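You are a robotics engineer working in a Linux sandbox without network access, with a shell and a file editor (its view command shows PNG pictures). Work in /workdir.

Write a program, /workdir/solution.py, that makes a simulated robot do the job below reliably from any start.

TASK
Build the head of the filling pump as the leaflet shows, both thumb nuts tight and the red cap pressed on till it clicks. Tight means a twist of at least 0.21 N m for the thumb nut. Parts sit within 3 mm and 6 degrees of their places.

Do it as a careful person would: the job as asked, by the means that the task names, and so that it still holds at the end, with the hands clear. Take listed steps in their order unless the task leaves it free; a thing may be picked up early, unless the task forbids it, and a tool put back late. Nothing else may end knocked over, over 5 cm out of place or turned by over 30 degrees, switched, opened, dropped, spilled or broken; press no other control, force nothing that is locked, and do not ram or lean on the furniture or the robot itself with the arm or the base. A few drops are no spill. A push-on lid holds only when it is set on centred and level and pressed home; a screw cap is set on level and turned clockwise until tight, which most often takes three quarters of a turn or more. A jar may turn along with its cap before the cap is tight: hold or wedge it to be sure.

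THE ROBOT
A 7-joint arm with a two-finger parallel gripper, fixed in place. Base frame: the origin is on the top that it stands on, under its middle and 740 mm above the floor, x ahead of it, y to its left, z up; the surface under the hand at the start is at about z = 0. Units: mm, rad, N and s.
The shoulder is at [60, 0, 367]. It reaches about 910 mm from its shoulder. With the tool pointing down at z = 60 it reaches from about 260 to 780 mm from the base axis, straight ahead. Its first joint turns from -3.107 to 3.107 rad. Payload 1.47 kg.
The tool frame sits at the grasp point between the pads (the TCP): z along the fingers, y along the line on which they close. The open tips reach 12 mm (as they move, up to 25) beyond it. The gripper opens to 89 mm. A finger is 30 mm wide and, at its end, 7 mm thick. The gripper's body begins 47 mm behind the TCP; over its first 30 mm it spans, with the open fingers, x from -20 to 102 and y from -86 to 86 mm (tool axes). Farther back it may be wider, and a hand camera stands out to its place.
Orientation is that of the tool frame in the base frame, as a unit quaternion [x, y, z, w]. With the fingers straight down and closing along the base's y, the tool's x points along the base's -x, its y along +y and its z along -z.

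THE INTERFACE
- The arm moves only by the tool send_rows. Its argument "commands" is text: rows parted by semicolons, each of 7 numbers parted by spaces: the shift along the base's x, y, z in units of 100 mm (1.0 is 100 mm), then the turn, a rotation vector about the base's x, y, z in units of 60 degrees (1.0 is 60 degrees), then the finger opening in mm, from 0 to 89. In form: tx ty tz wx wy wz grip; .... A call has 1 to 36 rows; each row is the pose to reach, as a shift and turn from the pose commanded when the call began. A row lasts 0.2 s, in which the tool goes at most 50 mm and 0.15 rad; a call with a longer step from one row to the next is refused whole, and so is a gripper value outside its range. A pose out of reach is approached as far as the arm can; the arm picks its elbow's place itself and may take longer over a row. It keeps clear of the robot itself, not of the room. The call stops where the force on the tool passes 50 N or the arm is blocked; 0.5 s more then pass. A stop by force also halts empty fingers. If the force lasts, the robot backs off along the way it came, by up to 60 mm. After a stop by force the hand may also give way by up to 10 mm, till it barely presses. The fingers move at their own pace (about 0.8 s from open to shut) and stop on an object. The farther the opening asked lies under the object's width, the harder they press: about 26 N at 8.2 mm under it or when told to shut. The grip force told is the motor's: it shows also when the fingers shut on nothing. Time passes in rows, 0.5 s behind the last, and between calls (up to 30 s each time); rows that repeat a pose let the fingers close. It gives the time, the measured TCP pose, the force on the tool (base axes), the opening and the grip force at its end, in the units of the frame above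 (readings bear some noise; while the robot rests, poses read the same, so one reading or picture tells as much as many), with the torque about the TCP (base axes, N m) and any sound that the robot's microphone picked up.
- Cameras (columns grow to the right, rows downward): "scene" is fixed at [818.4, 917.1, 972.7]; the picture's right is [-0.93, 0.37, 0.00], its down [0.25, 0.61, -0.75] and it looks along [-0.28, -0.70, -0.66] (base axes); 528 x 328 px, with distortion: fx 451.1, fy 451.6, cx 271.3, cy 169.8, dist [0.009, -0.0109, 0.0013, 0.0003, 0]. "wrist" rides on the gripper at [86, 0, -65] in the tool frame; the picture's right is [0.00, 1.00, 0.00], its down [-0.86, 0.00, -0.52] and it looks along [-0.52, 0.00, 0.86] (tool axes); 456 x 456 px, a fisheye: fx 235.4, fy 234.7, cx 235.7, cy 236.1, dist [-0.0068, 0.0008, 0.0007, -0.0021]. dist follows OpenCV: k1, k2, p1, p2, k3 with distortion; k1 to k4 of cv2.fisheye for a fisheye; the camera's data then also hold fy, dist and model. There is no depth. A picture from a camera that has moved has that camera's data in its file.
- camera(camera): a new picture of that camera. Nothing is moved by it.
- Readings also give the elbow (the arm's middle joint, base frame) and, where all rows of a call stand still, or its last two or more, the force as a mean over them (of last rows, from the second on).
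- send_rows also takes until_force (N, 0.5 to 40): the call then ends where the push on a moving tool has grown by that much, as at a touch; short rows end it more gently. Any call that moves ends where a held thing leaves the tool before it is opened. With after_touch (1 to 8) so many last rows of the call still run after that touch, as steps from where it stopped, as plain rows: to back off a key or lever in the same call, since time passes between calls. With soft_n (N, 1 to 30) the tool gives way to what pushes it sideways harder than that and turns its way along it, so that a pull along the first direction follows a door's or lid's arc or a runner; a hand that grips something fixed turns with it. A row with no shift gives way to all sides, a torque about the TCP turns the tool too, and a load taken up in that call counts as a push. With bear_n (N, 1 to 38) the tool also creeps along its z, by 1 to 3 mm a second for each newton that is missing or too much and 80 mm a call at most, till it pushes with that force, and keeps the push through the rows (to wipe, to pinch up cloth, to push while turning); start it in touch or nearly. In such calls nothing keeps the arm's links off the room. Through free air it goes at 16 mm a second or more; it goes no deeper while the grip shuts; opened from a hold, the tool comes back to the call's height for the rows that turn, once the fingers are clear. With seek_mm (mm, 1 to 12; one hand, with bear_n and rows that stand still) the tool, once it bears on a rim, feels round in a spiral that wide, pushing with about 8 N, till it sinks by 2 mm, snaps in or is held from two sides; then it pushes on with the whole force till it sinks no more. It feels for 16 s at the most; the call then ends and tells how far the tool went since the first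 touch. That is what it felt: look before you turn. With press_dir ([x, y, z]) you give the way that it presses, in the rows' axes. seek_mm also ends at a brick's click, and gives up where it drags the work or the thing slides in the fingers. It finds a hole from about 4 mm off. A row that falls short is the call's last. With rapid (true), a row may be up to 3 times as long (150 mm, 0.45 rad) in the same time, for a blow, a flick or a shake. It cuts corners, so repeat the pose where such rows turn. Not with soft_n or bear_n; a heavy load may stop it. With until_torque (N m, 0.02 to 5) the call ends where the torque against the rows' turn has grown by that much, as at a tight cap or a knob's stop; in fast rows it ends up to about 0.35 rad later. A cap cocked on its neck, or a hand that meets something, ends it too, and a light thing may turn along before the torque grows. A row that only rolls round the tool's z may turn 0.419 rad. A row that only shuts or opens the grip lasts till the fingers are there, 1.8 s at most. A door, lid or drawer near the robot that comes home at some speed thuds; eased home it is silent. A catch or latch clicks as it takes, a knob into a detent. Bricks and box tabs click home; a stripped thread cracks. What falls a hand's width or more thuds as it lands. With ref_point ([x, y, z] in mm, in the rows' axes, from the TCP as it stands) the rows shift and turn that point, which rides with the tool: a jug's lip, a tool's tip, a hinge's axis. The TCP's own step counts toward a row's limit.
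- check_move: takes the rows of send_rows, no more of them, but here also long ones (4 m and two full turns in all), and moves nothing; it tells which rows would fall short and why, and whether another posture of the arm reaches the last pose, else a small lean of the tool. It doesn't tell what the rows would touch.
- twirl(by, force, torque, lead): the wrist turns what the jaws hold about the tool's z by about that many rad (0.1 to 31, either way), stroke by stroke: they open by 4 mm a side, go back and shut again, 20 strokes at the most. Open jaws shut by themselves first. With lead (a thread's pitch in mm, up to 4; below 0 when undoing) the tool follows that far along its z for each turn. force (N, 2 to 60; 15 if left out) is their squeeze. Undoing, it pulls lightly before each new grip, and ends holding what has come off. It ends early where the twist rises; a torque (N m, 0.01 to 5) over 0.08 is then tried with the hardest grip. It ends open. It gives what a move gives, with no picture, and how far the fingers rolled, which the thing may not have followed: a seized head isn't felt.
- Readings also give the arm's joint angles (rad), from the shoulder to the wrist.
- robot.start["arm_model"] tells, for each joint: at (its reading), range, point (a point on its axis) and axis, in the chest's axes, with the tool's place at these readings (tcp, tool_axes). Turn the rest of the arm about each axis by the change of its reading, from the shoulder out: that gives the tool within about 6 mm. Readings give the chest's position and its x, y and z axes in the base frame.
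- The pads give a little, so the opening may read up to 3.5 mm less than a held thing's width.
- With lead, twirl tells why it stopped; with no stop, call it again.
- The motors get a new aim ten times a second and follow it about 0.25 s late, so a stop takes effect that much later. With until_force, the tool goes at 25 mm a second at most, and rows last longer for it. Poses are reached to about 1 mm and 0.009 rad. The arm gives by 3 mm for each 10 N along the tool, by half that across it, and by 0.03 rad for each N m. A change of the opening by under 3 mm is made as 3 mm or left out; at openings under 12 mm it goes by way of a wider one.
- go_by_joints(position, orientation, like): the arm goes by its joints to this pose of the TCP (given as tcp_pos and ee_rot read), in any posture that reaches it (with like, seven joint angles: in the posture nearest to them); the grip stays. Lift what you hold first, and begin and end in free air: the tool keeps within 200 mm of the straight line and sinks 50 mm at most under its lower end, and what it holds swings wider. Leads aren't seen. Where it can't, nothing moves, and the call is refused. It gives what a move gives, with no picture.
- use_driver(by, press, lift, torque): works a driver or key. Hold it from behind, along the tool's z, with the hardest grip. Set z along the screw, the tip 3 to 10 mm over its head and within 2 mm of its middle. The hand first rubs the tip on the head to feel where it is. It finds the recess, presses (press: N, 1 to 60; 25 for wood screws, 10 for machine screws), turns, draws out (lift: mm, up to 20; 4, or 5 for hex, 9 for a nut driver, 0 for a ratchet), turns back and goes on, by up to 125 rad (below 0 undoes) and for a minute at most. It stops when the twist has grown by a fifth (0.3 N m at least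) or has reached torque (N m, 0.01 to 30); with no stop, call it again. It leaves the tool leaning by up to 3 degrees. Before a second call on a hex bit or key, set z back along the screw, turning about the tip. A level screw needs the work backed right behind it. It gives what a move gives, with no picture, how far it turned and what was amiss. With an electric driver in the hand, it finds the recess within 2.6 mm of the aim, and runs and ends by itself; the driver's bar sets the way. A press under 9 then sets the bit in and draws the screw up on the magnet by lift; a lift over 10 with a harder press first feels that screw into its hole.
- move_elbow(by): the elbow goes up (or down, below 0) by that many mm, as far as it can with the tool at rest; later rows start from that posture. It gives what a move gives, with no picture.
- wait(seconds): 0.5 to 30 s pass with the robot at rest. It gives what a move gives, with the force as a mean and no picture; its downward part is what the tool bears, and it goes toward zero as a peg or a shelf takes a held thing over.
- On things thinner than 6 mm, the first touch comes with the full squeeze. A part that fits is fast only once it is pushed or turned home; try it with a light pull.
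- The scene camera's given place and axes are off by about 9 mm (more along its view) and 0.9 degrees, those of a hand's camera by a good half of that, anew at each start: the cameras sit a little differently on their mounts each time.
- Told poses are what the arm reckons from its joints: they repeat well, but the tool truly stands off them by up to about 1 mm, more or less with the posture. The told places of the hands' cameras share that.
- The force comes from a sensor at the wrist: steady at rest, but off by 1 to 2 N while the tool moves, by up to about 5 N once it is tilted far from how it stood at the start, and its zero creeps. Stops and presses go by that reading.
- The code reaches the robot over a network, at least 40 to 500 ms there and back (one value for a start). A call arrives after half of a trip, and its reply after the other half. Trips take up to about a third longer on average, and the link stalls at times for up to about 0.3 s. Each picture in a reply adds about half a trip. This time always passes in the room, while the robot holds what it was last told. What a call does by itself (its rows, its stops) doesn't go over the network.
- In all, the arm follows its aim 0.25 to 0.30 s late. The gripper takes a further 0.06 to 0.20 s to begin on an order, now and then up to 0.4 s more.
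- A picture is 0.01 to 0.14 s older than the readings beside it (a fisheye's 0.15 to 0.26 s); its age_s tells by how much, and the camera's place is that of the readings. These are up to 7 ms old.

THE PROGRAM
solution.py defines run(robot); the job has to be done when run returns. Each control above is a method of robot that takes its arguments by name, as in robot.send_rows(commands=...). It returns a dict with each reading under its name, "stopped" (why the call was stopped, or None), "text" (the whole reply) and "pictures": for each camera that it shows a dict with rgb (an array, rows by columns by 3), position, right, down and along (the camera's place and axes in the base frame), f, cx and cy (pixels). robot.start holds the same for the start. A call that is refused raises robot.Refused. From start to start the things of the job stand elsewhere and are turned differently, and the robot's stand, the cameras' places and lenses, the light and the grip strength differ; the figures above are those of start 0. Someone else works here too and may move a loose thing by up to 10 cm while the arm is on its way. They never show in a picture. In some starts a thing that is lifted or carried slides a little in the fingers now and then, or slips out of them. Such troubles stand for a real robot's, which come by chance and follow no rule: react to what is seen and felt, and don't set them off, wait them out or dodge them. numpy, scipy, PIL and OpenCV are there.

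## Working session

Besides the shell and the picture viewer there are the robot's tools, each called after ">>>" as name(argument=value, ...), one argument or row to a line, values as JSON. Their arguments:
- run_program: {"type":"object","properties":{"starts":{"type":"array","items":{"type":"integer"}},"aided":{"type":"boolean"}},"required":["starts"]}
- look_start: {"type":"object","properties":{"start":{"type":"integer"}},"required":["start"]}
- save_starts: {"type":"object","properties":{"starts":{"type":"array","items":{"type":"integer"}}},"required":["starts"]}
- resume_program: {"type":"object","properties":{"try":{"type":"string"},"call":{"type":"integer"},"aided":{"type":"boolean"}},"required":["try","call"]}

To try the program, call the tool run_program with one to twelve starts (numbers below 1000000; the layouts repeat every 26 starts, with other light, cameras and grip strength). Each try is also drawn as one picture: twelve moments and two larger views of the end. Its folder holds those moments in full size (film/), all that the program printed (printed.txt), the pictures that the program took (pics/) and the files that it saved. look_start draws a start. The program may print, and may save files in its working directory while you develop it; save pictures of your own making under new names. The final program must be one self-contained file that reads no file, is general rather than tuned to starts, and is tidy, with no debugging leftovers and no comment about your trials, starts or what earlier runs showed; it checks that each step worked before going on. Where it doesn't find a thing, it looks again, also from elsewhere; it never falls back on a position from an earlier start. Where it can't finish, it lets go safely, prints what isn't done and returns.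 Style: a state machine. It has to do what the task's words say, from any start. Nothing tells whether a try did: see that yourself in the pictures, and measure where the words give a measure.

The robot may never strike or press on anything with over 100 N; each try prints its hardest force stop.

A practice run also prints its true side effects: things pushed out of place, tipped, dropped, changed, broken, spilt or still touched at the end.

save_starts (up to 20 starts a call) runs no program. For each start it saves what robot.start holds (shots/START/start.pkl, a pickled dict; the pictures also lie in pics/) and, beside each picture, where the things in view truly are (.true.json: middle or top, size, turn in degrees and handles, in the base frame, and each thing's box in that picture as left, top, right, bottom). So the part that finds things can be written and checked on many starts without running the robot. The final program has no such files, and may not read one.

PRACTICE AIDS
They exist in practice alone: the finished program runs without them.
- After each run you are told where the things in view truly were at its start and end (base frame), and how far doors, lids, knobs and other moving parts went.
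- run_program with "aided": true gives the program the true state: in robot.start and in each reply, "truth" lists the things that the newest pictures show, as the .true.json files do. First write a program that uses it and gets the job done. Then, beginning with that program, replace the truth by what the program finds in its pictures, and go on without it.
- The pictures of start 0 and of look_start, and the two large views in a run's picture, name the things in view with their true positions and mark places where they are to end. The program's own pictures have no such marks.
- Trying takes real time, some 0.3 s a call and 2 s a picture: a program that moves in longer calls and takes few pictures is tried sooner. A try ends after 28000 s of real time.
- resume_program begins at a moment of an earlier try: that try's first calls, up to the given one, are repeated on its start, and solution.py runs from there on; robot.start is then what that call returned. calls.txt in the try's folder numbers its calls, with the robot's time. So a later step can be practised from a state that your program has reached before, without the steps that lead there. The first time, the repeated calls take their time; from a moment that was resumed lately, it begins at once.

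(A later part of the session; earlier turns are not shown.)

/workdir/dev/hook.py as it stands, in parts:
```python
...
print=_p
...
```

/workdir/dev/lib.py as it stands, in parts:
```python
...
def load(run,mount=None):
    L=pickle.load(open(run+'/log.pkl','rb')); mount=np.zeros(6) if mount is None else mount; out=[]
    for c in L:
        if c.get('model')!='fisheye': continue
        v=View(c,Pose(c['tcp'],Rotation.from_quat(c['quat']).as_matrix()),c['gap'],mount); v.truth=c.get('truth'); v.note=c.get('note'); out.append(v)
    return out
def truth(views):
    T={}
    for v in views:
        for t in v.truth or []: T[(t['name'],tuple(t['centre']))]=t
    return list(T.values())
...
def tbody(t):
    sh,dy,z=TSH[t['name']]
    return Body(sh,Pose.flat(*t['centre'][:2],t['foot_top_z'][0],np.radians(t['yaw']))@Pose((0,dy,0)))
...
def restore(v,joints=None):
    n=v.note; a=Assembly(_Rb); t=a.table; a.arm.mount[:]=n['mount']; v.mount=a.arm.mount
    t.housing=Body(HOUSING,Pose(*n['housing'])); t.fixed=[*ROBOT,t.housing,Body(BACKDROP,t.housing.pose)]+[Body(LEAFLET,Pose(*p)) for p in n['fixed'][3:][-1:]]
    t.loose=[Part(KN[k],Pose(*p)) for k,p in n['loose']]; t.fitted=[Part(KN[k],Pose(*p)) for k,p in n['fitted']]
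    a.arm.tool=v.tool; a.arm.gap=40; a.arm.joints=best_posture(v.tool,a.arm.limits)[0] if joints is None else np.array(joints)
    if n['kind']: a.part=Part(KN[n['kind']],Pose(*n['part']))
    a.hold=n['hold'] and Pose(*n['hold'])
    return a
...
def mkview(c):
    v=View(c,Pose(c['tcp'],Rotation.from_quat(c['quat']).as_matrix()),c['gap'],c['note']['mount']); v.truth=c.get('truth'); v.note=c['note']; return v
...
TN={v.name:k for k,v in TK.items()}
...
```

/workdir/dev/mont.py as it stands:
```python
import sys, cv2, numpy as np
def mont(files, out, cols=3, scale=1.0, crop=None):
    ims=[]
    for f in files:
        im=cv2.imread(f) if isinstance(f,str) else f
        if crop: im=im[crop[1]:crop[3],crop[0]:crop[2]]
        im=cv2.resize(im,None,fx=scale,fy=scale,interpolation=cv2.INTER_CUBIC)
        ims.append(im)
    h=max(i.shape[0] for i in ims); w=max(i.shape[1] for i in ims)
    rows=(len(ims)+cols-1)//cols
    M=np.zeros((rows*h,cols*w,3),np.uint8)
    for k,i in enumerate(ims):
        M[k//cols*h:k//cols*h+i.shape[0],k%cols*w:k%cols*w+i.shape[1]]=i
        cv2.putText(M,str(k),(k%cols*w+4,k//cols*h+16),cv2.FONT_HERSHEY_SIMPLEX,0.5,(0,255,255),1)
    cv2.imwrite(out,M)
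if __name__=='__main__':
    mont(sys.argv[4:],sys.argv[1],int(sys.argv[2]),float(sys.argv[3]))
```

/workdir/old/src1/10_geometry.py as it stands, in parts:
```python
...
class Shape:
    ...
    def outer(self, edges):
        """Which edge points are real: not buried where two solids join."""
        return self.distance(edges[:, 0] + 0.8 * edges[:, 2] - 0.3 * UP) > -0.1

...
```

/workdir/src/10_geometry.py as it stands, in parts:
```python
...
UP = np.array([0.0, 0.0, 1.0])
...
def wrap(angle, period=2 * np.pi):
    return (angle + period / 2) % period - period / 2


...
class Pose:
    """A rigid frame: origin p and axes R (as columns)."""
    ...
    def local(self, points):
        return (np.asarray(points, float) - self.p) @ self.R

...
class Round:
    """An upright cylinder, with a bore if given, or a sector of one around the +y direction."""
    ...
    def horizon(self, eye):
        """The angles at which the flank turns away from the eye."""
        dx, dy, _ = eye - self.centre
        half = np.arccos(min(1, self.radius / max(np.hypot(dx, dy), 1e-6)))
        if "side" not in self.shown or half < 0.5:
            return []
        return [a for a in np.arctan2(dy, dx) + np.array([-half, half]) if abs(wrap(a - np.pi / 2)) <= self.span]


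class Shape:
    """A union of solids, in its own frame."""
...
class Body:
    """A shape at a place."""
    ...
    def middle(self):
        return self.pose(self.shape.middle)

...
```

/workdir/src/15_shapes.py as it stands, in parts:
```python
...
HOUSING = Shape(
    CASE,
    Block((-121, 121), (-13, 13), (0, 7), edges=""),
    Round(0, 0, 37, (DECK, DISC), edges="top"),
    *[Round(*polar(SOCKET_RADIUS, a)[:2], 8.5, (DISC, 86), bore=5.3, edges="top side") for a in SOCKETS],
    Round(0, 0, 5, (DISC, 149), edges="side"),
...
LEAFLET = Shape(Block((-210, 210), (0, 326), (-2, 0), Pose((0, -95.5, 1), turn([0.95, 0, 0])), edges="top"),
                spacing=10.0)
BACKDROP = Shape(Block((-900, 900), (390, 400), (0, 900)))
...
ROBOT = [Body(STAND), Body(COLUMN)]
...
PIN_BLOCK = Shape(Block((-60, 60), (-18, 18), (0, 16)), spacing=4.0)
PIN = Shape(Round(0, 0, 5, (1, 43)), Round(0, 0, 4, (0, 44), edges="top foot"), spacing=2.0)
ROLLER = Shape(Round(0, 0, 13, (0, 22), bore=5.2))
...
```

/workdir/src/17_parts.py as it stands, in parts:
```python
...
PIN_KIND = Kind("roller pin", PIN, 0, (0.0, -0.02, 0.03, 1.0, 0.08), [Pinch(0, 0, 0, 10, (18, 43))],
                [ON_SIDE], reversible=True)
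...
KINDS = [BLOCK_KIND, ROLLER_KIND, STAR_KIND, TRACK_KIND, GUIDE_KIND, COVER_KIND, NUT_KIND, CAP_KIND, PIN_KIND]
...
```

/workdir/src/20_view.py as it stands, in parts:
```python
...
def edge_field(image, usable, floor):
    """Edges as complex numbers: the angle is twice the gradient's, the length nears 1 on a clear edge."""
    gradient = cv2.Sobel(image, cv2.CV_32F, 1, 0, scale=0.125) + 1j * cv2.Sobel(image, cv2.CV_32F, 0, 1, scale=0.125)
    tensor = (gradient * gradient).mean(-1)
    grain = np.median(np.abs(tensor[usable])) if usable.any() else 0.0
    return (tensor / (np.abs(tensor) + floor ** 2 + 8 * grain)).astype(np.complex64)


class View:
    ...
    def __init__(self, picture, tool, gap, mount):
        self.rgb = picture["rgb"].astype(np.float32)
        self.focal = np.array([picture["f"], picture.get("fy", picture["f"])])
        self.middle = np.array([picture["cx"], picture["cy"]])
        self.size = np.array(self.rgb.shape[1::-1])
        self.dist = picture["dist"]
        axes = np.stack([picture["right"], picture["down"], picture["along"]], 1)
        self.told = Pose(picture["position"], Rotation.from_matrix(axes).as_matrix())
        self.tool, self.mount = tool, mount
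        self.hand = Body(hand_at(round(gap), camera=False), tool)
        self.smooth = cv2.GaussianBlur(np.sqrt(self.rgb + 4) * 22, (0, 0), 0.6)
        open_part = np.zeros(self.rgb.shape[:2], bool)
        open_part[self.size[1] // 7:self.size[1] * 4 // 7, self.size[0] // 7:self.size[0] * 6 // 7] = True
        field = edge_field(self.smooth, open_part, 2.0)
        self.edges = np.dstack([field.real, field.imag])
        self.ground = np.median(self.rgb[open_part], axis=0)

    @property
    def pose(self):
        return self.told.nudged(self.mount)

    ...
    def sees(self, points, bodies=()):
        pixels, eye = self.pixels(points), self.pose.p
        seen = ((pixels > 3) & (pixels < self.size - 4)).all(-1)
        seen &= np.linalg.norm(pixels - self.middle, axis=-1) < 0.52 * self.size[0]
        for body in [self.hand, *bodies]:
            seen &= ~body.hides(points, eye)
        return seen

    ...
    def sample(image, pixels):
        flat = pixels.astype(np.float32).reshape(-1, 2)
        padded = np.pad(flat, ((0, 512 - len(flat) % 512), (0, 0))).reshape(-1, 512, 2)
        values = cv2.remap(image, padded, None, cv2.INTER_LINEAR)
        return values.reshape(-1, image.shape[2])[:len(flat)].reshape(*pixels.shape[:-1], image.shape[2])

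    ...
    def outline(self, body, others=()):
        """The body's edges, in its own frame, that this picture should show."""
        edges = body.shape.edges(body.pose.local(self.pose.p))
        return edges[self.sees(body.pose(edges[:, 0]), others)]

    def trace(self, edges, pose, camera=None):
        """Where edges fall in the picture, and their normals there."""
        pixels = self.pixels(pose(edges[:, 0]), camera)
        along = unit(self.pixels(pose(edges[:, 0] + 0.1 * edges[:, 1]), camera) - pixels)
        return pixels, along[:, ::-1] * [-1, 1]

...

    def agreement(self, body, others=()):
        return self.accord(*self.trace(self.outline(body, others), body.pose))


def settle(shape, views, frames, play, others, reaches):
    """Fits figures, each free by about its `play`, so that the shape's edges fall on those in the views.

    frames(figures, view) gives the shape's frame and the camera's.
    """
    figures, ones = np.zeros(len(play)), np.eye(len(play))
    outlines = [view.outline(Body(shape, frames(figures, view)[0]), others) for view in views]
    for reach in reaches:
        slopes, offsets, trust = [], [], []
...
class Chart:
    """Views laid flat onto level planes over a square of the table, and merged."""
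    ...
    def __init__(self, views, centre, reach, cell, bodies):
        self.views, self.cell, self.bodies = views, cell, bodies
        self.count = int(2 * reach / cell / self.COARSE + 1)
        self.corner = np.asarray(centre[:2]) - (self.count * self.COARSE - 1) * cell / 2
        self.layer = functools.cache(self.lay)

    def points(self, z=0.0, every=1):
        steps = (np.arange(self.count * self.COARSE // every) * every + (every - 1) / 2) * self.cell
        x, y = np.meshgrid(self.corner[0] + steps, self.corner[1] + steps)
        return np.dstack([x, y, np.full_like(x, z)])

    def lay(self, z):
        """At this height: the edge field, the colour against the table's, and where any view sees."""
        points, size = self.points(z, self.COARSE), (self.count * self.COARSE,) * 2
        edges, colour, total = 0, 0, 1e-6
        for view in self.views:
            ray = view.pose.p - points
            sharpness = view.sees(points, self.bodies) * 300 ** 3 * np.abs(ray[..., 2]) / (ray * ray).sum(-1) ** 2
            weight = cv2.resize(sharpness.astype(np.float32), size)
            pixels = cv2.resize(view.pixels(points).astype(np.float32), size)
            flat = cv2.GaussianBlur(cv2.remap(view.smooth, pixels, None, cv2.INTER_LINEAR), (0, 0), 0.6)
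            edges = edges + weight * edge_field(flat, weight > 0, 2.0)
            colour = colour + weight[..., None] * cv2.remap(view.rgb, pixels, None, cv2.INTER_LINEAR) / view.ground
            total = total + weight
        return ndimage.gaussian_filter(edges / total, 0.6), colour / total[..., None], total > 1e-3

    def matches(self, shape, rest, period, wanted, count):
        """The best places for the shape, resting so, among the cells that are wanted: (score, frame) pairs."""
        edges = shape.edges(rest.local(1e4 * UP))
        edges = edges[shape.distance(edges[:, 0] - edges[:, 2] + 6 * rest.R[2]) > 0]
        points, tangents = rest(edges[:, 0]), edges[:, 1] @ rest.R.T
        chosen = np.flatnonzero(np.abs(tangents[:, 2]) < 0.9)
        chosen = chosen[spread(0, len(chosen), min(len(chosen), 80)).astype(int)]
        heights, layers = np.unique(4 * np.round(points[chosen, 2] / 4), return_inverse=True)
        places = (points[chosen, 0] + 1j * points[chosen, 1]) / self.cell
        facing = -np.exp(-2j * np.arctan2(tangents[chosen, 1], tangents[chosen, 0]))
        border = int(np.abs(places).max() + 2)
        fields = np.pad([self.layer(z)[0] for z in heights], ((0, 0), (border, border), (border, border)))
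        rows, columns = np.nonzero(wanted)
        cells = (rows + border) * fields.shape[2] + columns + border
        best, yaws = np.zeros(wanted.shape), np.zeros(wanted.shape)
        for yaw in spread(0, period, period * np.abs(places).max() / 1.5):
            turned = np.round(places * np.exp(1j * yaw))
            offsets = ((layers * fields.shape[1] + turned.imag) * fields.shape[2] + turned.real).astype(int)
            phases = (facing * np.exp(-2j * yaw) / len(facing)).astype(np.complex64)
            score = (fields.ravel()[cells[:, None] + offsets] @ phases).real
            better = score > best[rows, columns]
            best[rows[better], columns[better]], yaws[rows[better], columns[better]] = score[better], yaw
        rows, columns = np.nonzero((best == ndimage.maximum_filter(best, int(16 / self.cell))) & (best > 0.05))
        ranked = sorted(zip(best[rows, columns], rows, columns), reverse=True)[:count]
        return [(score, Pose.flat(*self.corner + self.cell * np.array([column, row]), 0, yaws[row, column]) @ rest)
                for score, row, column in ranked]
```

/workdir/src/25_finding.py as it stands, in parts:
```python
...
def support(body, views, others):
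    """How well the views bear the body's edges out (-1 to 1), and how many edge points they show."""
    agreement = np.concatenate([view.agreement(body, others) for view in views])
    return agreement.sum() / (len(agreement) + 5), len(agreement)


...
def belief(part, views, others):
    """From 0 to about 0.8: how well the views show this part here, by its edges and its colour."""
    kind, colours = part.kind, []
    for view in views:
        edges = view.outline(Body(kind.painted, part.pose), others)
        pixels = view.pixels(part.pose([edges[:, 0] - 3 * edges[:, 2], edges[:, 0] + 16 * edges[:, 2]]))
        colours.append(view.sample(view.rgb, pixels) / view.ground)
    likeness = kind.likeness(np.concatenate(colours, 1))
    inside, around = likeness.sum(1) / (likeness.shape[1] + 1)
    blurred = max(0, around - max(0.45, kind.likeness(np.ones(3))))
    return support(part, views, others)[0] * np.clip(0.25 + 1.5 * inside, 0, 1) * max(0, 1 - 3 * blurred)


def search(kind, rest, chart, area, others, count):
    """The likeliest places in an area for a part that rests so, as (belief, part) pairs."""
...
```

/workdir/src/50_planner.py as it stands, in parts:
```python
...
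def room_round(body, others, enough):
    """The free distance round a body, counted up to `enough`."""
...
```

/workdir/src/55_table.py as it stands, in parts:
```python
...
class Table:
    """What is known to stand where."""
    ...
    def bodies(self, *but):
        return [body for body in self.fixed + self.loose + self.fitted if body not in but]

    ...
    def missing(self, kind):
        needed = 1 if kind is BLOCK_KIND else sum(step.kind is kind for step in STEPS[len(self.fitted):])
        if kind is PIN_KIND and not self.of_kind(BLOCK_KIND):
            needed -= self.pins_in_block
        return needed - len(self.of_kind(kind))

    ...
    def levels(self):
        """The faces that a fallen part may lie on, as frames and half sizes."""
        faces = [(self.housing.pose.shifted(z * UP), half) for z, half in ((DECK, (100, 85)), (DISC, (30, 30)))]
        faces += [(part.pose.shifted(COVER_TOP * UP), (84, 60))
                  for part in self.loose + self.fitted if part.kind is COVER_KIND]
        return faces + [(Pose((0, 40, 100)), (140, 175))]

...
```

View /workdir/v/a.png

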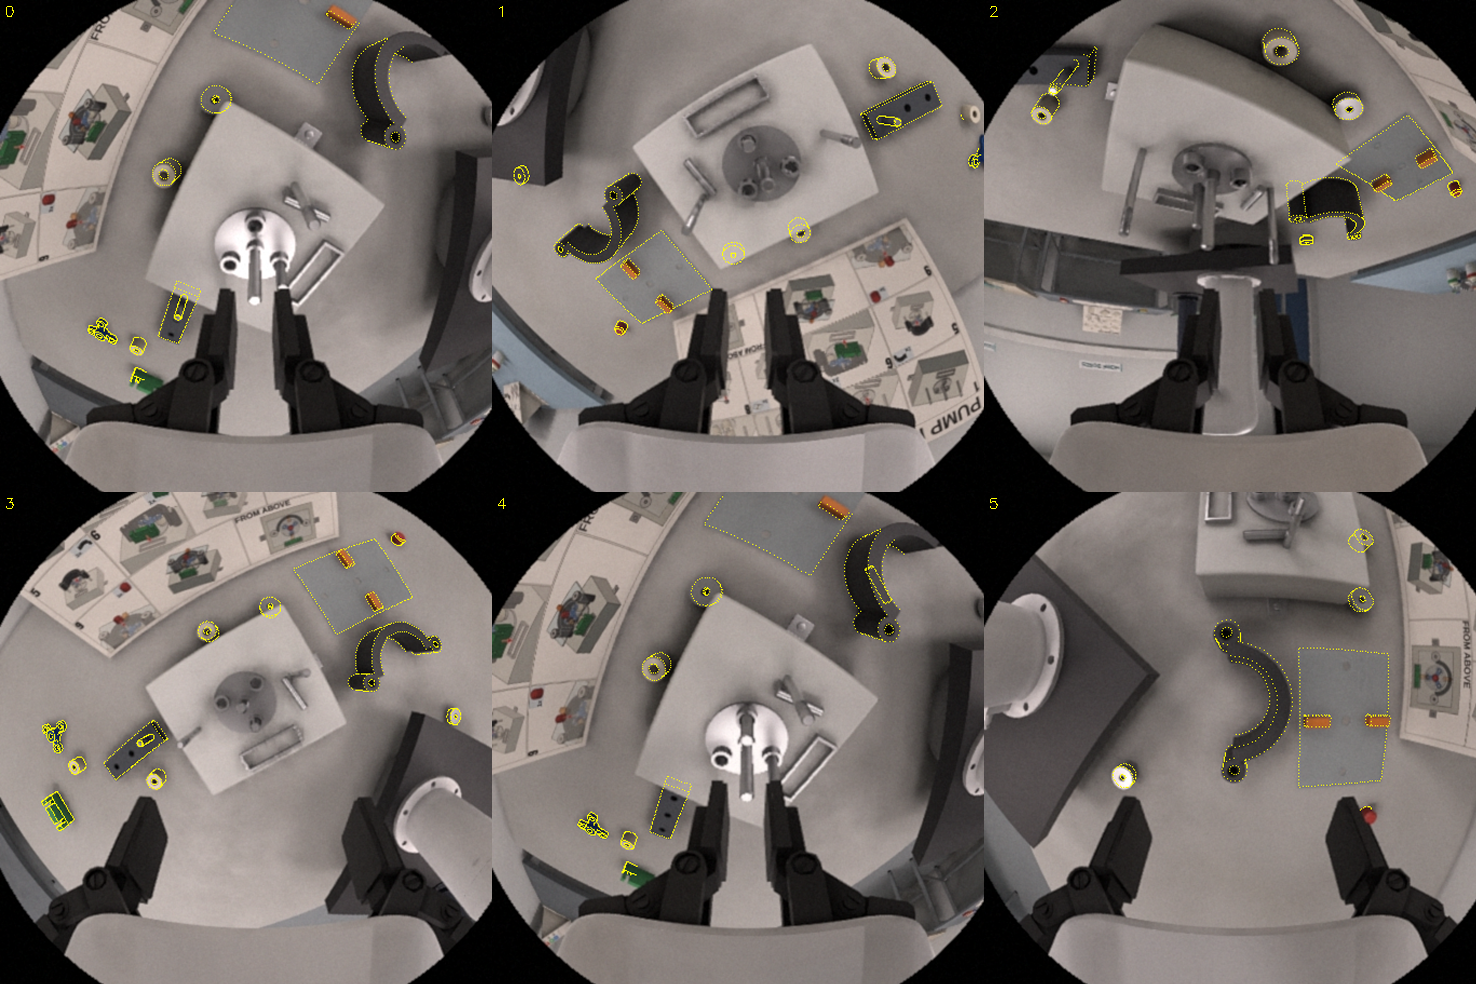

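```bash
cd /workdir && cp -r src old/src_016b && python - <<'E'
import re
def sub(f,a,b):
    s=open(f).read(); assert a in s,(f,a); open(f,'w').write(s.replace(a,b,1))
sub('src/20_view.py','''        self.layer = functools.cache(self.lay)
''','''        self.layers = {}
''')
sub('src/20_view.py','''    def lay(self, z):
        """At this height: the edge field, the colour against the table's, and where any view sees."""
''','''    def layer(self, z):
        """At this height: the edge field, the colour against the table's, and where any view sees."""
        if z not in self.layers:
            self.layers = {**dict(list(self.layers.items())[-15:]), z: self.lay(z)}
        return self.layers[z]

    def lay(self, z):
''')
sub('src/20_view.py','''            score = (fields.ravel()[cells[:, None] + offsets] @ phases).real
''','''            score = np.concatenate([(fields.ravel()[some[:, None] + offsets] @ phases).real
                                    for some in np.array_split(cells, len(cells) // 4000 + 1)])
''')
sub('src/20_view.py','''    def agreement(self, body, others=()):
        return self.accord(*self.trace(self.outline(body, others), body.pose))
''','''    def agreement(self, body, others=()):
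        return self.accord(*self.trace(self.outline(body, others), body.pose))

    def closure(self, body, others):
        """How far the picture has the body's outline on all sides alike, and how much of it lies in sight."""
        whole = len(body.shape.edges(body.pose.local(self.pose.p)))
        edges = self.outline(body, others)
        pixels, normals = self.trace(edges, body.pose)
        outward = np.sign(((self.pixels(body.pose(edges[:, 0] + edges[:, 2])) - pixels) * normals).sum(1))
        accord = self.accord(pixels, normals)
        return (accord.sum() - np.linalg.norm((accord * outward) @ normals)) / whole, len(edges) / whole
''')
sub('src/25_finding.py','''    return support(part, views, others)[0] * np.clip''','''    closed, shown = np.transpose([view.closure(part, others) for view in views])
    return closed @ shown / max(shown @ shown, 1) * np.clip''')
E
cat > dev/t40.py <<'E'
# survey beliefs (true vs false) on logged runs
exec(open('dev/lib.py').read())
for run in sys.argv[1:]:
    L=[c for c in pickle.load(open(run+'/log.pkl','rb')) if c.get('model')=='fisheye']
    k=next(i for i,c in enumerate(L) if c['note']['state'] not in('survey','measure'))
    n=L[k]['note']; V=[mkview(c) for c in L[:k]]
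    for v in V: v.mount=n['mount']
    T=truth(V); t=Table(); t.housing=H=Body(HOUSING,Pose(*n['housing'])); t.fixed=[*ROBOT,H,Body(BACKDROP,H.pose)]+[Body(LEAFLET,Pose(*p)) for p in n['fixed'][3:][-1:]]
    chart=Chart(V,(250,0),800,2.0,t.fixed); out=[]
    for kind in KINDS[:-1]:
        f=search(kind,Pose(R=H.pose.R)@kind.rests[0],chart,True,t.bodies(),t.missing(kind)+4)
        tr=[tbody(x).middle for x in T if x['name']==TN[kind.name]]
        g=[max([b for b,p in f if np.linalg.norm(p.middle-m)<6],default=-1) for m in tr]
        bad=max([b for b,p in f if all(np.linalg.norm(p.middle-m)>25 for m in tr) and room_round(p,t.bodies(),1.0)>-2.5],default=0)
        out.append('%s %.2f/%.2f'%(kind.name.split()[-1],min(g,default=9),bad))
    print(run[5:],' '.join(out),flush=True)
E
(OMP_NUM_THREADS=1 timeout 560 python dev/t40.py runs/016_start{79,80,81,83,85,87} runs/013_start5{2,3,4} > /tmp/a.txt 2>&1 &  OMP_NUM_THREADS=1 timeout 560 python dev/t40.py runs/016_start{92,93,97,99,102} runs/013_start{55,56,57,58} > /tmp/b.txt 2>&1; wait); cat /tmp/a.txt /tmp/b.txt
```

```text
016_start79 block 0.53/0.23 roller 0.27/0.08 star -1.00/0.03 track 0.62/0.05 guide 0.35/0.02 cover 0.30/0.06 nut 0.38/0.17 cap 0.53/0.00
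016_start80 block 0.50/0.26 roller 0.43/0.12 star -1.00/0.11 track 0.62/0.09 guide 0.34/0.00 cover 0.38/0.06 nut 0.29/0.22 cap 0.60/0.02
016_start81 block 0.55/0.05 roller 0.39/0.29 star 0.41/0.14 track 0.61/0.15 guide 0.39/0.04 cover 0.40/0.02 nut 0.39/0.28 cap 0.62/0.04
016_start83 block 0.45/0.21 roller 0.49/0.11 star -1.00/0.10 track 0.53/0.04 guide 0.32/0.02 cover 0.32/0.06 nut 0.25/0.25 cap 0.54/0.03
016_start85 block 0.57/0.16 roller 0.46/0.16 star 0.49/0.14 track 0.67/0.00 guide 0.36/0.04 cover 0.40/0.02 nut 0.35/0.19 cap 0.62/0.08
016_start87 block 0.51/0.14 roller 0.55/0.18 star 0.41/0.10 track 0.62/0.10 guide 0.33/0.00 cover 0.42/0.01 nut 0.43/0.23 cap 0.54/0.03
013_start52 block 0.47/0.24 roller 0.21/0.16 star 0.38/0.13 track 0.56/0.11 guide 0.40/0.02 cover 0.42/0.01 nut -1.00/0.20 cap 0.66/0.01
013_start53 block 0.55/0.19 roller 0.41/0.14 star -1.00/0.08 track 0.63/0.07 guide 0.39/0.03 cover 0.40/0.07 nut 0.35/0.17 cap 0.60/0.00
013_start54 block 0.53/0.23 roller 0.48/0.15 star -1.00/0.12 track 0.62/0.08 guide 0.41/0.00 cover 0.35/0.06 nut 0.31/0.16 cap 0.65/0.02
016_start92 block 0.54/0.16 roller 0.49/0.10 star 0.50/0.11 track 0.61/0.08 guide 0.37/0.01 cover 0.35/0.02 nut -1.00/0.23 cap 0.43/0.09
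016_start93 block 0.52/0.26 roller 0.30/0.18 star -1.00/0.05 track 0.48/0.11 guide 0.36/0.02 cover 0.38/0.00 nut 0.36/0.18 cap 0.62/0.04
016_start97 block 0.55/0.17 roller 0.56/0.17 star -1.00/0.09 track 0.54/0.12 guide 0.40/0.00 cover 0.40/0.02 nut 0.33/0.18 cap 0.51/0.05
016_start99 block 0.46/0.29 roller 0.36/0.10 star -1.00/0.13 track 0.48/0.06 guide 0.31/-0.01 cover 0.31/0.08 nut 0.34/0.20 cap 0.47/0.02
016_start102 block 0.54/0.11 roller 0.51/0.16 star -1.00/0.13 track 0.66/0.10 guide 0.41/0.05 cover 0.47/0.04 nut 0.21/0.18 cap 0.62/0.00
013_start55 block 0.54/0.09 roller 0.44/0.22 star 0.44/0.14 track 0.61/0.14 guide 0.41/0.00 cover 0.34/0.02 nut 0.37/0.26 cap 0.57/0.03
013_start56 block 0.54/0.32 roller 0.46/0.20 star 0.46/0.13 track 0.54/0.06 guide 0.40/0.00 cover 0.39/0.00 nut 0.28/0.21 cap 0.65/0.05
013_start57 block 0.53/0.30 roller 0.61/0.16 star -1.00/0.10 track 0.62/0.14 guide 0.39/0.01 cover 0.46/0.09 nut 0.28/0.18 cap 0.66/0.01
013_start58 block 0.54/0.19 roller 0.43/0.16 star -1.00/0.14 track 0.65/0.06 guide 0.34/0.03 cover 0.40/0.07 nut 0.32/0.23 cap 0.62/0.01
```

```bash
cd /workdir && cat > dev/t41.py <<'E'
# run:pics kind [x y] -> fallen search candidates
exec(open('dev/lib.py').read())
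def cands(t,V,centre,kind,reach=220,cell=1.5):
    chart=Chart(V,centre,reach,cell,t.bodies()); found=[]
    for face,half in [(Pose(R=t.housing.pose.R),(np.inf,np.inf))]+t.levels():
        area=(np.abs(face.local(chart.points())[...,:2])<half).all(-1)
        for rest in kind.rests if area.any() else []:
            found+=search(kind,Pose(face.p*UP,face.R)@rest,chart,area,t.bodies(),6)
    return sorted([(b,p) for b,p in found],key=lambda x:-x[0])
if __name__=='__main__':
  cache={}
  for a in sys.argv[2:]:
    run,ii=a.split(':')
    if run not in cache: cache[run]=[c for c in pickle.load(open('runs/'+run+'/log.pkl','rb')) if c.get('model')=='fisheye']
    V=[mkview(cache[run][int(i)]) for i in ii.split(',')]; t=restore(V[0]).table
    for kn in sys.argv[1].split(','):
        t0=time.time(); kind=[k for k in KINDS if k.name.endswith(kn)][0]
        F=cands(t,V,t.housing.pose.p,kind)
        print(a,kn,'%.0fs'%(time.time()-t0),' | '.join('%.2f %s z%.1f r%.1f'%(b,p.middle.round().astype(int),p.pose.R[2,2],room_round(p,t.bodies(),1.0)) for b,p in F[:4]))
E
OMP_NUM_THREADS=1 timeout 560 python dev/t41.py pin 016_start80:15,16,17 016_start80:15,16,18 016_start80:15 016_start80:16 016_start80:18 016_start80:17 016_start80:23;  OMP_NUM_THREADS=1 timeout 560 python dev/t41.py roller,nut,cap,star,guide 016_start80:15,16,18 016_start80:18
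```

```text
016_start80:15,16,17 pin 7s 0.26 [ 154 -230    5] z0.0 r-6.1 | 0.23 [519  72  22] z1.0 r-7.7 | 0.20 [474  -2   5] z0.0 r0.9 | 0.15 [316 -14  75] z0.0 r-1.4
016_start80:15,16,18 pin 6s 0.29 [350 -99  98] z1.0 r0.0 | 0.28 [ 154 -230    5] z0.0 r-6.3 | 0.27 [ 302 -103   75] z0.0 r-3.0 | 0.25 [474  -1   5] z0.0 r0.2
016_start80:15 pin 3s 0.31 [ 347 -111   92] z1.0 r-3.8 | 0.28 [336 -77  98] z1.0 r0.0 | 0.26 [ 465 -104    5] z0.0 r1.0 | 0.25 [ 385 -183    5] z0.0 r1.0
016_start80:16 pin 3s 0.28 [ 303 -101   75] z0.0 r0.0 | 0.28 [ 154 -229    5] z0.0 r-6.1 | 0.25 [ 308 -130   75] z0.0 r-2.7 | 0.21 [374 -61  98] z1.0 r-3.1
016_start80:18 pin 3s 0.70 [350 -98  98] z1.0 r-0.4 | 0.69 [350 -98  92] z1.0 r-2.8 | 0.39 [378 -70  98] z1.0 r-3.8 | 0.38 [409 -18  92] z1.0 r0.0
016_start80:17 pin 3s 0.21 [474  -2   5] z0.0 r0.9 | 0.20 [396 -20  75] z0.0 r-2.5 | 0.16 [328 -26  75] z0.0 r-1.4 | 0.15 [370 -65  81] z0.0 r-2.7
016_start80:23 pin 3s 0.29 [282 -61  75] z0.0 r0.0 | 0.23 [ 298 -104   75] z0.0 r-3.3 | 0.19 [294 -34  75] z0.0 r-1.5 | 0.19 [ 333 -200    5] z0.0 r-2.4
016_start80:15,16,18 roller 7s 0.66 [ 436 -152   11] z1.0 r-2.1 | 0.65 [466  85  11] z1.0 r-0.5 | 0.22 [ 437 -153   13] z0.0 r-3.8 | 0.10 [ 279 -151   13] z0.0 r-1.9
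016_start80:15,16,18 nut 5s 0.30 [467  87   8] z1.0 r-3.6 | 0.20 [382 -69  84] z-1.0 r-2.5 | 0.20 [541  92   8] z1.0 r-7.5 | 0.19 [ 361 -211    8] z1.0 r-1.5
016_start80:15,16,18 cap 4s 0.06 [ 217 -282   10] z1.0 r-6.0 | 0.03 [ 211 -275   10] z1.0 r-6.0 | 0.02 [ 219 -278   10] z-1.0 r-5.2 | -0.00 [ 219 -278   17] z0.0 r-5.5
016_start80:15,16,18 star 1s 
016_start80:15,16,18 guide 4s 
016_start80:18 roller 2s 0.51 [466  85  11] z1.0 r-0.3 | 0.40 [ 436 -152   11] z1.0 r-2.0 | 0.14 [ 283 -116   83] z0.0 r0.0 | 0.12 [ 437 -152   13] z0.0 r-3.7
016_start80:18 nut 1s 0.27 [ 220 -271   14] z1.0 r-4.8 | 0.24 [ 436 -154    8] z1.0 r-3.8 | 0.23 [383 -69  84] z-1.0 r-2.5 | 0.21 [467  88   8] z1.0 r-3.3
016_start80:18 cap 1s 0.04 [ 217 -282   10] z1.0 r-6.0 | 0.04 [ 220 -277   16] z1.0 r-5.4 | 0.02 [ 211 -278   17] z0.0 r-3.4 | 0.02 [ 218 -278   10] z-1.0 r-5.1
016_start80:18 star 0s 
016_start80:18 guide 1s 0.02 [ 472 -232   35] z0.0 r-0.9 | 0.01 [ 475 -213   21] z-1.0 r-1.0 | 0.01 [ 455 -204   21] z-1.0 r-1.0 | 0.01 [ 465 -199   21] z-1.0 r1.0
```

```bash
cd /workdir && cat > dev/t42.py <<'E'
exec(open('dev/t41.py').read().replace("__name__=='__main__'","0"))
L=[c for c in pickle.load(open('runs/016_start80/log.pkl','rb')) if c.get('model')=='fisheye']
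V=[mkview(L[i]) for i in (15,16,18,21,23)]; t=restore(V[0]).table
print([x for x in V[1].truth if 'pin' in x['name']])
F=cands(t,V[:3],t.housing.pose.p,PIN_KIND)
p=[p for b,p in F if np.linalg.norm(p.middle-(302,-103,75))<10][0]
ims=[]
for v in V:
    c=v.pixels(p.middle).astype(int); w=40; lo=np.clip(c-[w,w],0,456-2*w); z=3.6
    im=cv2.resize(v.rgb[lo[1]:lo[1]+2*w,lo[0]:lo[0]+2*w,::-1].astype(np.uint8),None,fx=z,fy=z,interpolation=cv2.INTER_CUBIC)
    im2=im.copy()
    for q in (v.pixels(p.pose(v.outline(p,t.bodies())[:,0]))-lo+0.5)*z-0.5: cv2.circle(im2,(int(round(q[0])),int(round(q[1]))),1,(0,255,255),-1)
    ims.append((im,im2)); print(v.closure(p,t.bodies()),support(p,[v],t.bodies()),belief(p,[v],t.bodies()))
mont([a for a,b in ims]+[b for a,b in ims],'v/a.png',5,1.0)
E
OMP_NUM_THREADS=1 python dev/t42.py
```

```text
[{'name': 'roller pin', 'centre': [304.0, -101.0, 75.0], 'size': [10.0, 10.0, 44.0], 'yaw': -129.0, 'tilt': 90, 'foot_top_z': [70.0, 80.0]}, {'name': 'roller pin', 'centre': [339.0, -56.0, 97.0], 'size': [10.0, 10.0, 44.0], 'yaw': -14.0, 'tilt': 0, 'foot_top_z': [75.0, 119.0]}, {'name': 'roller pin', 'centre': [489.0, 21.0, 26.0], 'size': [10.0, 10.0, 44.0], 'yaw': -129.0, 'tilt': 0, 'foot_top_z': [4.0, 48.0]}, {'name': 'pin block', 'centre': [515.0, 52.0, 8.0], 'size': [120.0, 36.0, 16.0], 'yaw': -130.0, 'tilt': 0, 'foot_top_z': [0.0, 16.0]}]
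(np.float64(0.16038302126361556), 0.7272727272727273) (np.float64(0.21525562976795878), 56) 0.11501055536969257
(np.float64(0.32053643143184896), 0.9375) (np.float64(0.33620131468087444), 75) 0.3005029044673584
(np.float64(0.21598523482774007), 0.9125) (np.float64(0.39731717258334437), 73) 0.1941806625919789
(np.float64(0.13711094593445874), 0.7142857142857143) (np.float64(0.20208831436581146), 55) 0.09202319089217637
(np.float64(0.19361291311524537), 0.7222222222222222) (np.float64(0.34737473879588665), 52) 0.13983154836101053
```

View /workdir/v/a.png

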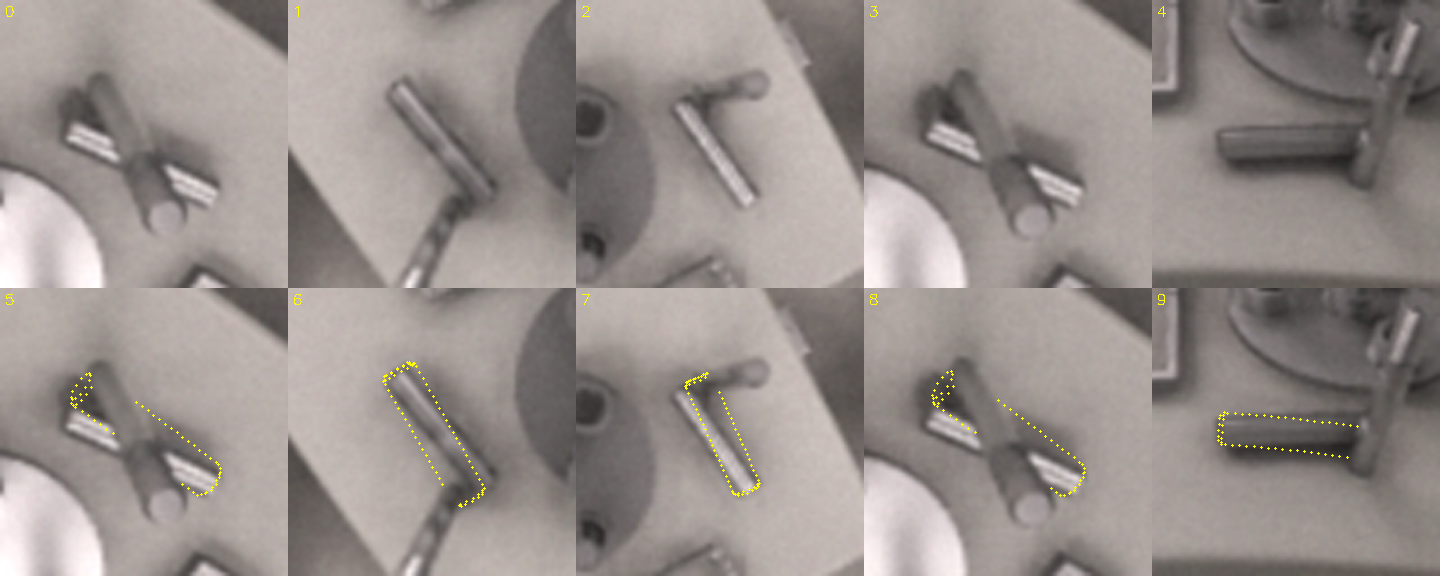

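```bash
cd /workdir && python - <<'E'
def sub(f,a,b):
    s=open(f).read(); assert a in s,(f,a); open(f,'w').write(s.replace(a,b,1))
sub('src/10_geometry.py','''        """The angles at which the flank turns away from the eye."""''','''        """The angles at which the flank turns away from the eye, and those at which polished metal shows streaks."""''')
sub('src/10_geometry.py','''        return [a for a in np.arctan2(dy, dx) + np.array([-half, half]) if abs(wrap(a - np.pi / 2)) <= self.span]''','''        shares = np.outer((1, 0.4, 0.13) if "streaks" in self.shown else 1, (-1, 1)).ravel()
        return [a for a in np.arctan2(dy, dx) + shares * half if abs(wrap(a - np.pi / 2)) <= self.span]''')
sub('src/15_shapes.py','''PIN = Shape(Round(0, 0, 5, (1, 43)), ''','''PIN = Shape(Round(0, 0, 5, (1, 43), edges="top side foot streaks"), ''')
E
OMP_NUM_THREADS=1 timeout 560 python dev/t41.py pin 016_start80:15,16,17 016_start80:15,16,18 016_start80:15 016_start80:16 016_start80:18 016_start80:17 016_start80:23; OMP_NUM_THREADS=1 python dev/t42.py
```

```text
016_start80:15,16,17 pin 6s 0.42 [314 -13  75] z0.0 r-1.3 | 0.39 [295 -33  75] z0.0 r-1.3 | 0.37 [ 155 -230    5] z0.0 r-5.0 | 0.36 [ 303 -102   75] z0.0 r0.0
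016_start80:15,16,18 pin 5s 0.47 [ 155 -231    5] z0.0 r-5.0 | 0.39 [295 -32  75] z0.0 r-1.4 | 0.36 [308 -50  75] z0.0 r-3.3 | 0.35 [314 -12  75] z0.0 r-1.4
016_start80:15 pin 2s 0.42 [295 -31  75] z0.0 r-1.4 | 0.41 [309 -13  75] z0.0 r-1.3 | 0.37 [320 -35  75] z0.0 r-1.3 | 0.31 [ 404 -146   75] z0.0 r-0.2
016_start80:16 pin 2s 0.37 [ 155 -231    5] z0.0 r-4.5 | 0.36 [315 -13  75] z0.0 r-1.4 | 0.28 [327 -32  75] z0.0 r-1.5 | 0.26 [296 -33  75] z0.0 r-1.4
016_start80:18 pin 3s 0.70 [350 -98  98] z1.0 r-0.4 | 0.69 [350 -98  92] z1.0 r-2.8 | 0.41 [ 154 -231    5] z0.0 r-4.8 | 0.40 [306 -99  75] z0.0 r0.0
016_start80:17 pin 3s 0.36 [141  54 105] z0.0 r-0.2 | 0.27 [472   2   5] z0.0 r-1.5 | 0.26 [316 -15  75] z0.0 r-1.4 | 0.26 [137 127 105] z0.0 r-0.2
016_start80:23 pin 2s 0.39 [ 294 -112   75] z0.0 r-0.2 | 0.33 [305 -55  75] z0.0 r-2.4 | 0.29 [314 -76  81] z0.0 r0.1 | 0.28 [288 -32  75] z0.0 r-4.0
[{'name': 'roller pin', 'centre': [304.0, -101.0, 75.0], 'size': [10.0, 10.0, 44.0], 'yaw': -129.0, 'tilt': 90, 'foot_top_z': [70.0, 80.0]}, {'name': 'roller pin', 'centre': [339.0, -56.0, 97.0], 'size': [10.0, 10.0, 44.0], 'yaw': -14.0, 'tilt': 0, 'foot_top_z': [75.0, 119.0]}, {'name': 'roller pin', 'centre': [489.0, 21.0, 26.0], 'size': [10.0, 10.0, 44.0], 'yaw': -129.0, 'tilt': 0, 'foot_top_z': [4.0, 48.0]}, {'name': 'pin block', 'centre': [515.0, 52.0, 8.0], 'size': [120.0, 36.0, 16.0], 'yaw': -130.0, 'tilt': 0, 'foot_top_z': [0.0, 16.0]}]
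(np.float64(0.2501235080440219), 0.6832298136645962) (np.float64(0.3704928014728458), 110) 0.1616668530192473
(np.float64(0.2672050757817655), 1.0) (np.float64(0.357770316341797), 164) 0.2672050757817655
(np.float64(0.4212203995162504), 1.0) (np.float64(0.46915640625307214), 165) 0.3961205108315082
(np.float64(0.2259858037702976), 0.6894409937888198) (np.float64(0.35330519008096095), 111) 0.14084606158347973
(np.float64(0.2624587443357269), 0.8588957055214724) (np.float64(0.3167118207831589), 140) 0.22542468838651392
```

View /workdir/v/a.png

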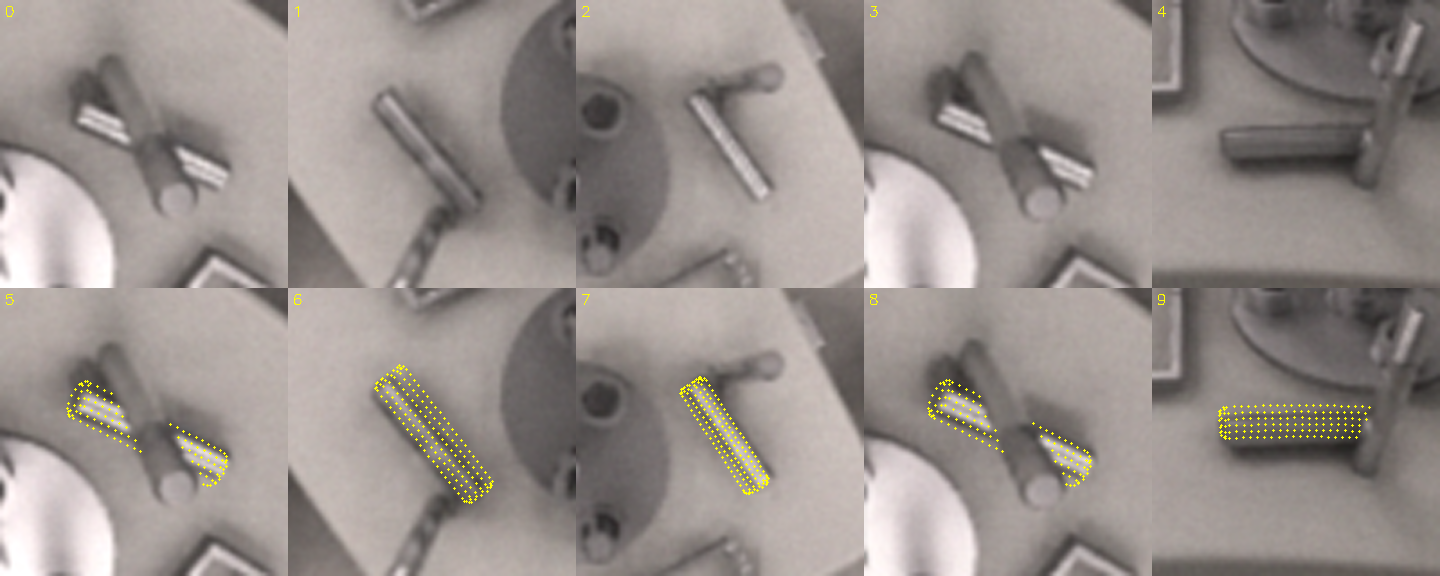

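```bash
cd /workdir && python - <<'E'
def sub(f,a,b):
    s=open(f).read(); assert a in s,(f,a); open(f,'w').write(s.replace(a,b,1))
sub('src/20_view.py','''        self.ground = np.median(self.rgb[open_part], axis=0)
''','''        self.ground = np.median(self.rgb[open_part], axis=0)
        self.novel = np.ones_like(self.rgb[..., :1])
''')
sub('src/20_view.py','''    def trace(self, edges, pose, camera=None):''','''    def discount(self, bodies):
        """Marks the edges that these bodies account for, so that they do not speak for any other."""
        self.novel[:] = 1
        for body in bodies:
            points = body.pose(np.concatenate([body.shape.wire, body.shape.edges(body.pose.local(self.pose.p))[:, 0]]))
            for pixel in self.pixels(points[self.sees(points, bodies)]):
                cv2.circle(self.novel, np.round(pixel).astype(int), 3, 0, -1)

    def trace(self, edges, pose, camera=None):''')
sub('src/20_view.py','''        accord = self.accord(pixels, normals)
        return (accord.sum() - np.linalg.norm((accord * outward) @ normals)) / whole, len(edges) / whole''','''        novel = self.sample(self.novel, pixels)[:, 0]
        accord = self.accord(pixels, normals) * novel
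        return (accord.sum() - np.linalg.norm((accord * outward) @ normals)) / whole, novel.sum() / whole''')
sub('src/20_view.py','''            edges = edges + weight * edge_field(flat, weight > 0, 2.0)''','''            novel = cv2.remap(view.novel, pixels, None, cv2.INTER_LINEAR)
            edges = edges + weight * novel * edge_field(flat, weight > 0, 2.0)''')
sub('dev/t41.py','''    chart=Chart(V,''','''    for v in V: v.discount(t.bodies())
    chart=Chart(V,''')
E
OMP_NUM_THREADS=1 timeout 560 python dev/t41.py pin 016_start80:15,16,17 016_start80:15,16,18 016_start80:15 016_start80:16 016_start80:18 016_start80:17 016_start80:23; cat > dev/t43.py <<'E'
exec(open('dev/lib.py').read())
ims=[]; cache={}
for a in sys.argv[1:]:
  run,ii=a.split(':')
  if run not in cache: cache[run]=[c for c in pickle.load(open('runs/'+run+'/log.pkl','rb')) if c.get('model')=='fisheye']
  for i in ii.split(','):
    v=mkview(cache[run][int(i)]); t=restore(v).table; v.discount(t.bodies())
    e=np.linalg.norm(v.edges,axis=-1)
    im=v.rgb[...,::-1]*0.6; im[...,2]+=150*e*v.novel[...,0]; im[...,0]+=70*(1-v.novel[...,0])
    ims.append(np.clip(im,0,255).astype(np.uint8))
mont(ims,'v/a.png',3,1.08)
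E
OMP_NUM_THREADS=1 python dev/t43.py 016_start80:15,16,18
```

```text
016_start80:15,16,17 pin 14s 0.40 [ 303 -102   75] z0.0 r0.0 | 0.24 [ 400 -187    5] z0.0 r1.0 | 0.22 [ 463 -123    5] z0.0 r1.0 | 0.21 [478 -94   5] z0.0 r1.0
016_start80:15,16,18 pin 12s 0.42 [ 304 -100   75] z0.0 r0.0 | 0.25 [ 460 -120    5] z0.0 r1.0 | 0.24 [ 391 -189    5] z0.0 r1.0 | 0.18 [312 -55  75] z0.0 r-1.4
016_start80:15 pin 7s 0.27 [ 396 -184    5] z0.0 r1.0 | 0.21 [ 460 -119    5] z0.0 r1.0 | 0.20 [ 207 -240    5] z0.0 r1.0 | 0.19 [522  16   5] z0.0 r1.0
016_start80:16 pin 5s 0.40 [ 303 -101   75] z0.0 r0.0 | 0.16 [315 -20  75] z0.0 r-0.4 | 0.12 [335 -32  75] z0.0 r-0.9 | 0.10 [305 -32  75] z0.0 r0.0
016_start80:18 pin 6s 0.40 [306 -99  75] z0.0 r0.0 | 0.24 [530  22   5] z0.0 r1.0 | 0.22 [541  35   5] z0.0 r1.0 | 0.21 [ 392 -195    5] z0.0 r0.8
016_start80:17 pin 4s 0.40 [ 301 -100   75] z0.0 r0.0 | 0.27 [ 386 -208    5] z0.0 r1.0 | 0.24 [ 405 -183    5] z0.0 r1.0 | 0.19 [ 464 -122    5] z0.0 r1.0
016_start80:23 pin 4s 0.29 [ 298 -105   75] z0.0 r-3.0 | 0.23 [ 325 -201    5] z0.0 r1.0 | 0.17 [ 187 -186    5] z0.0 r1.0 | 0.16 [ 187 -177    5] z0.0 r0.9
```

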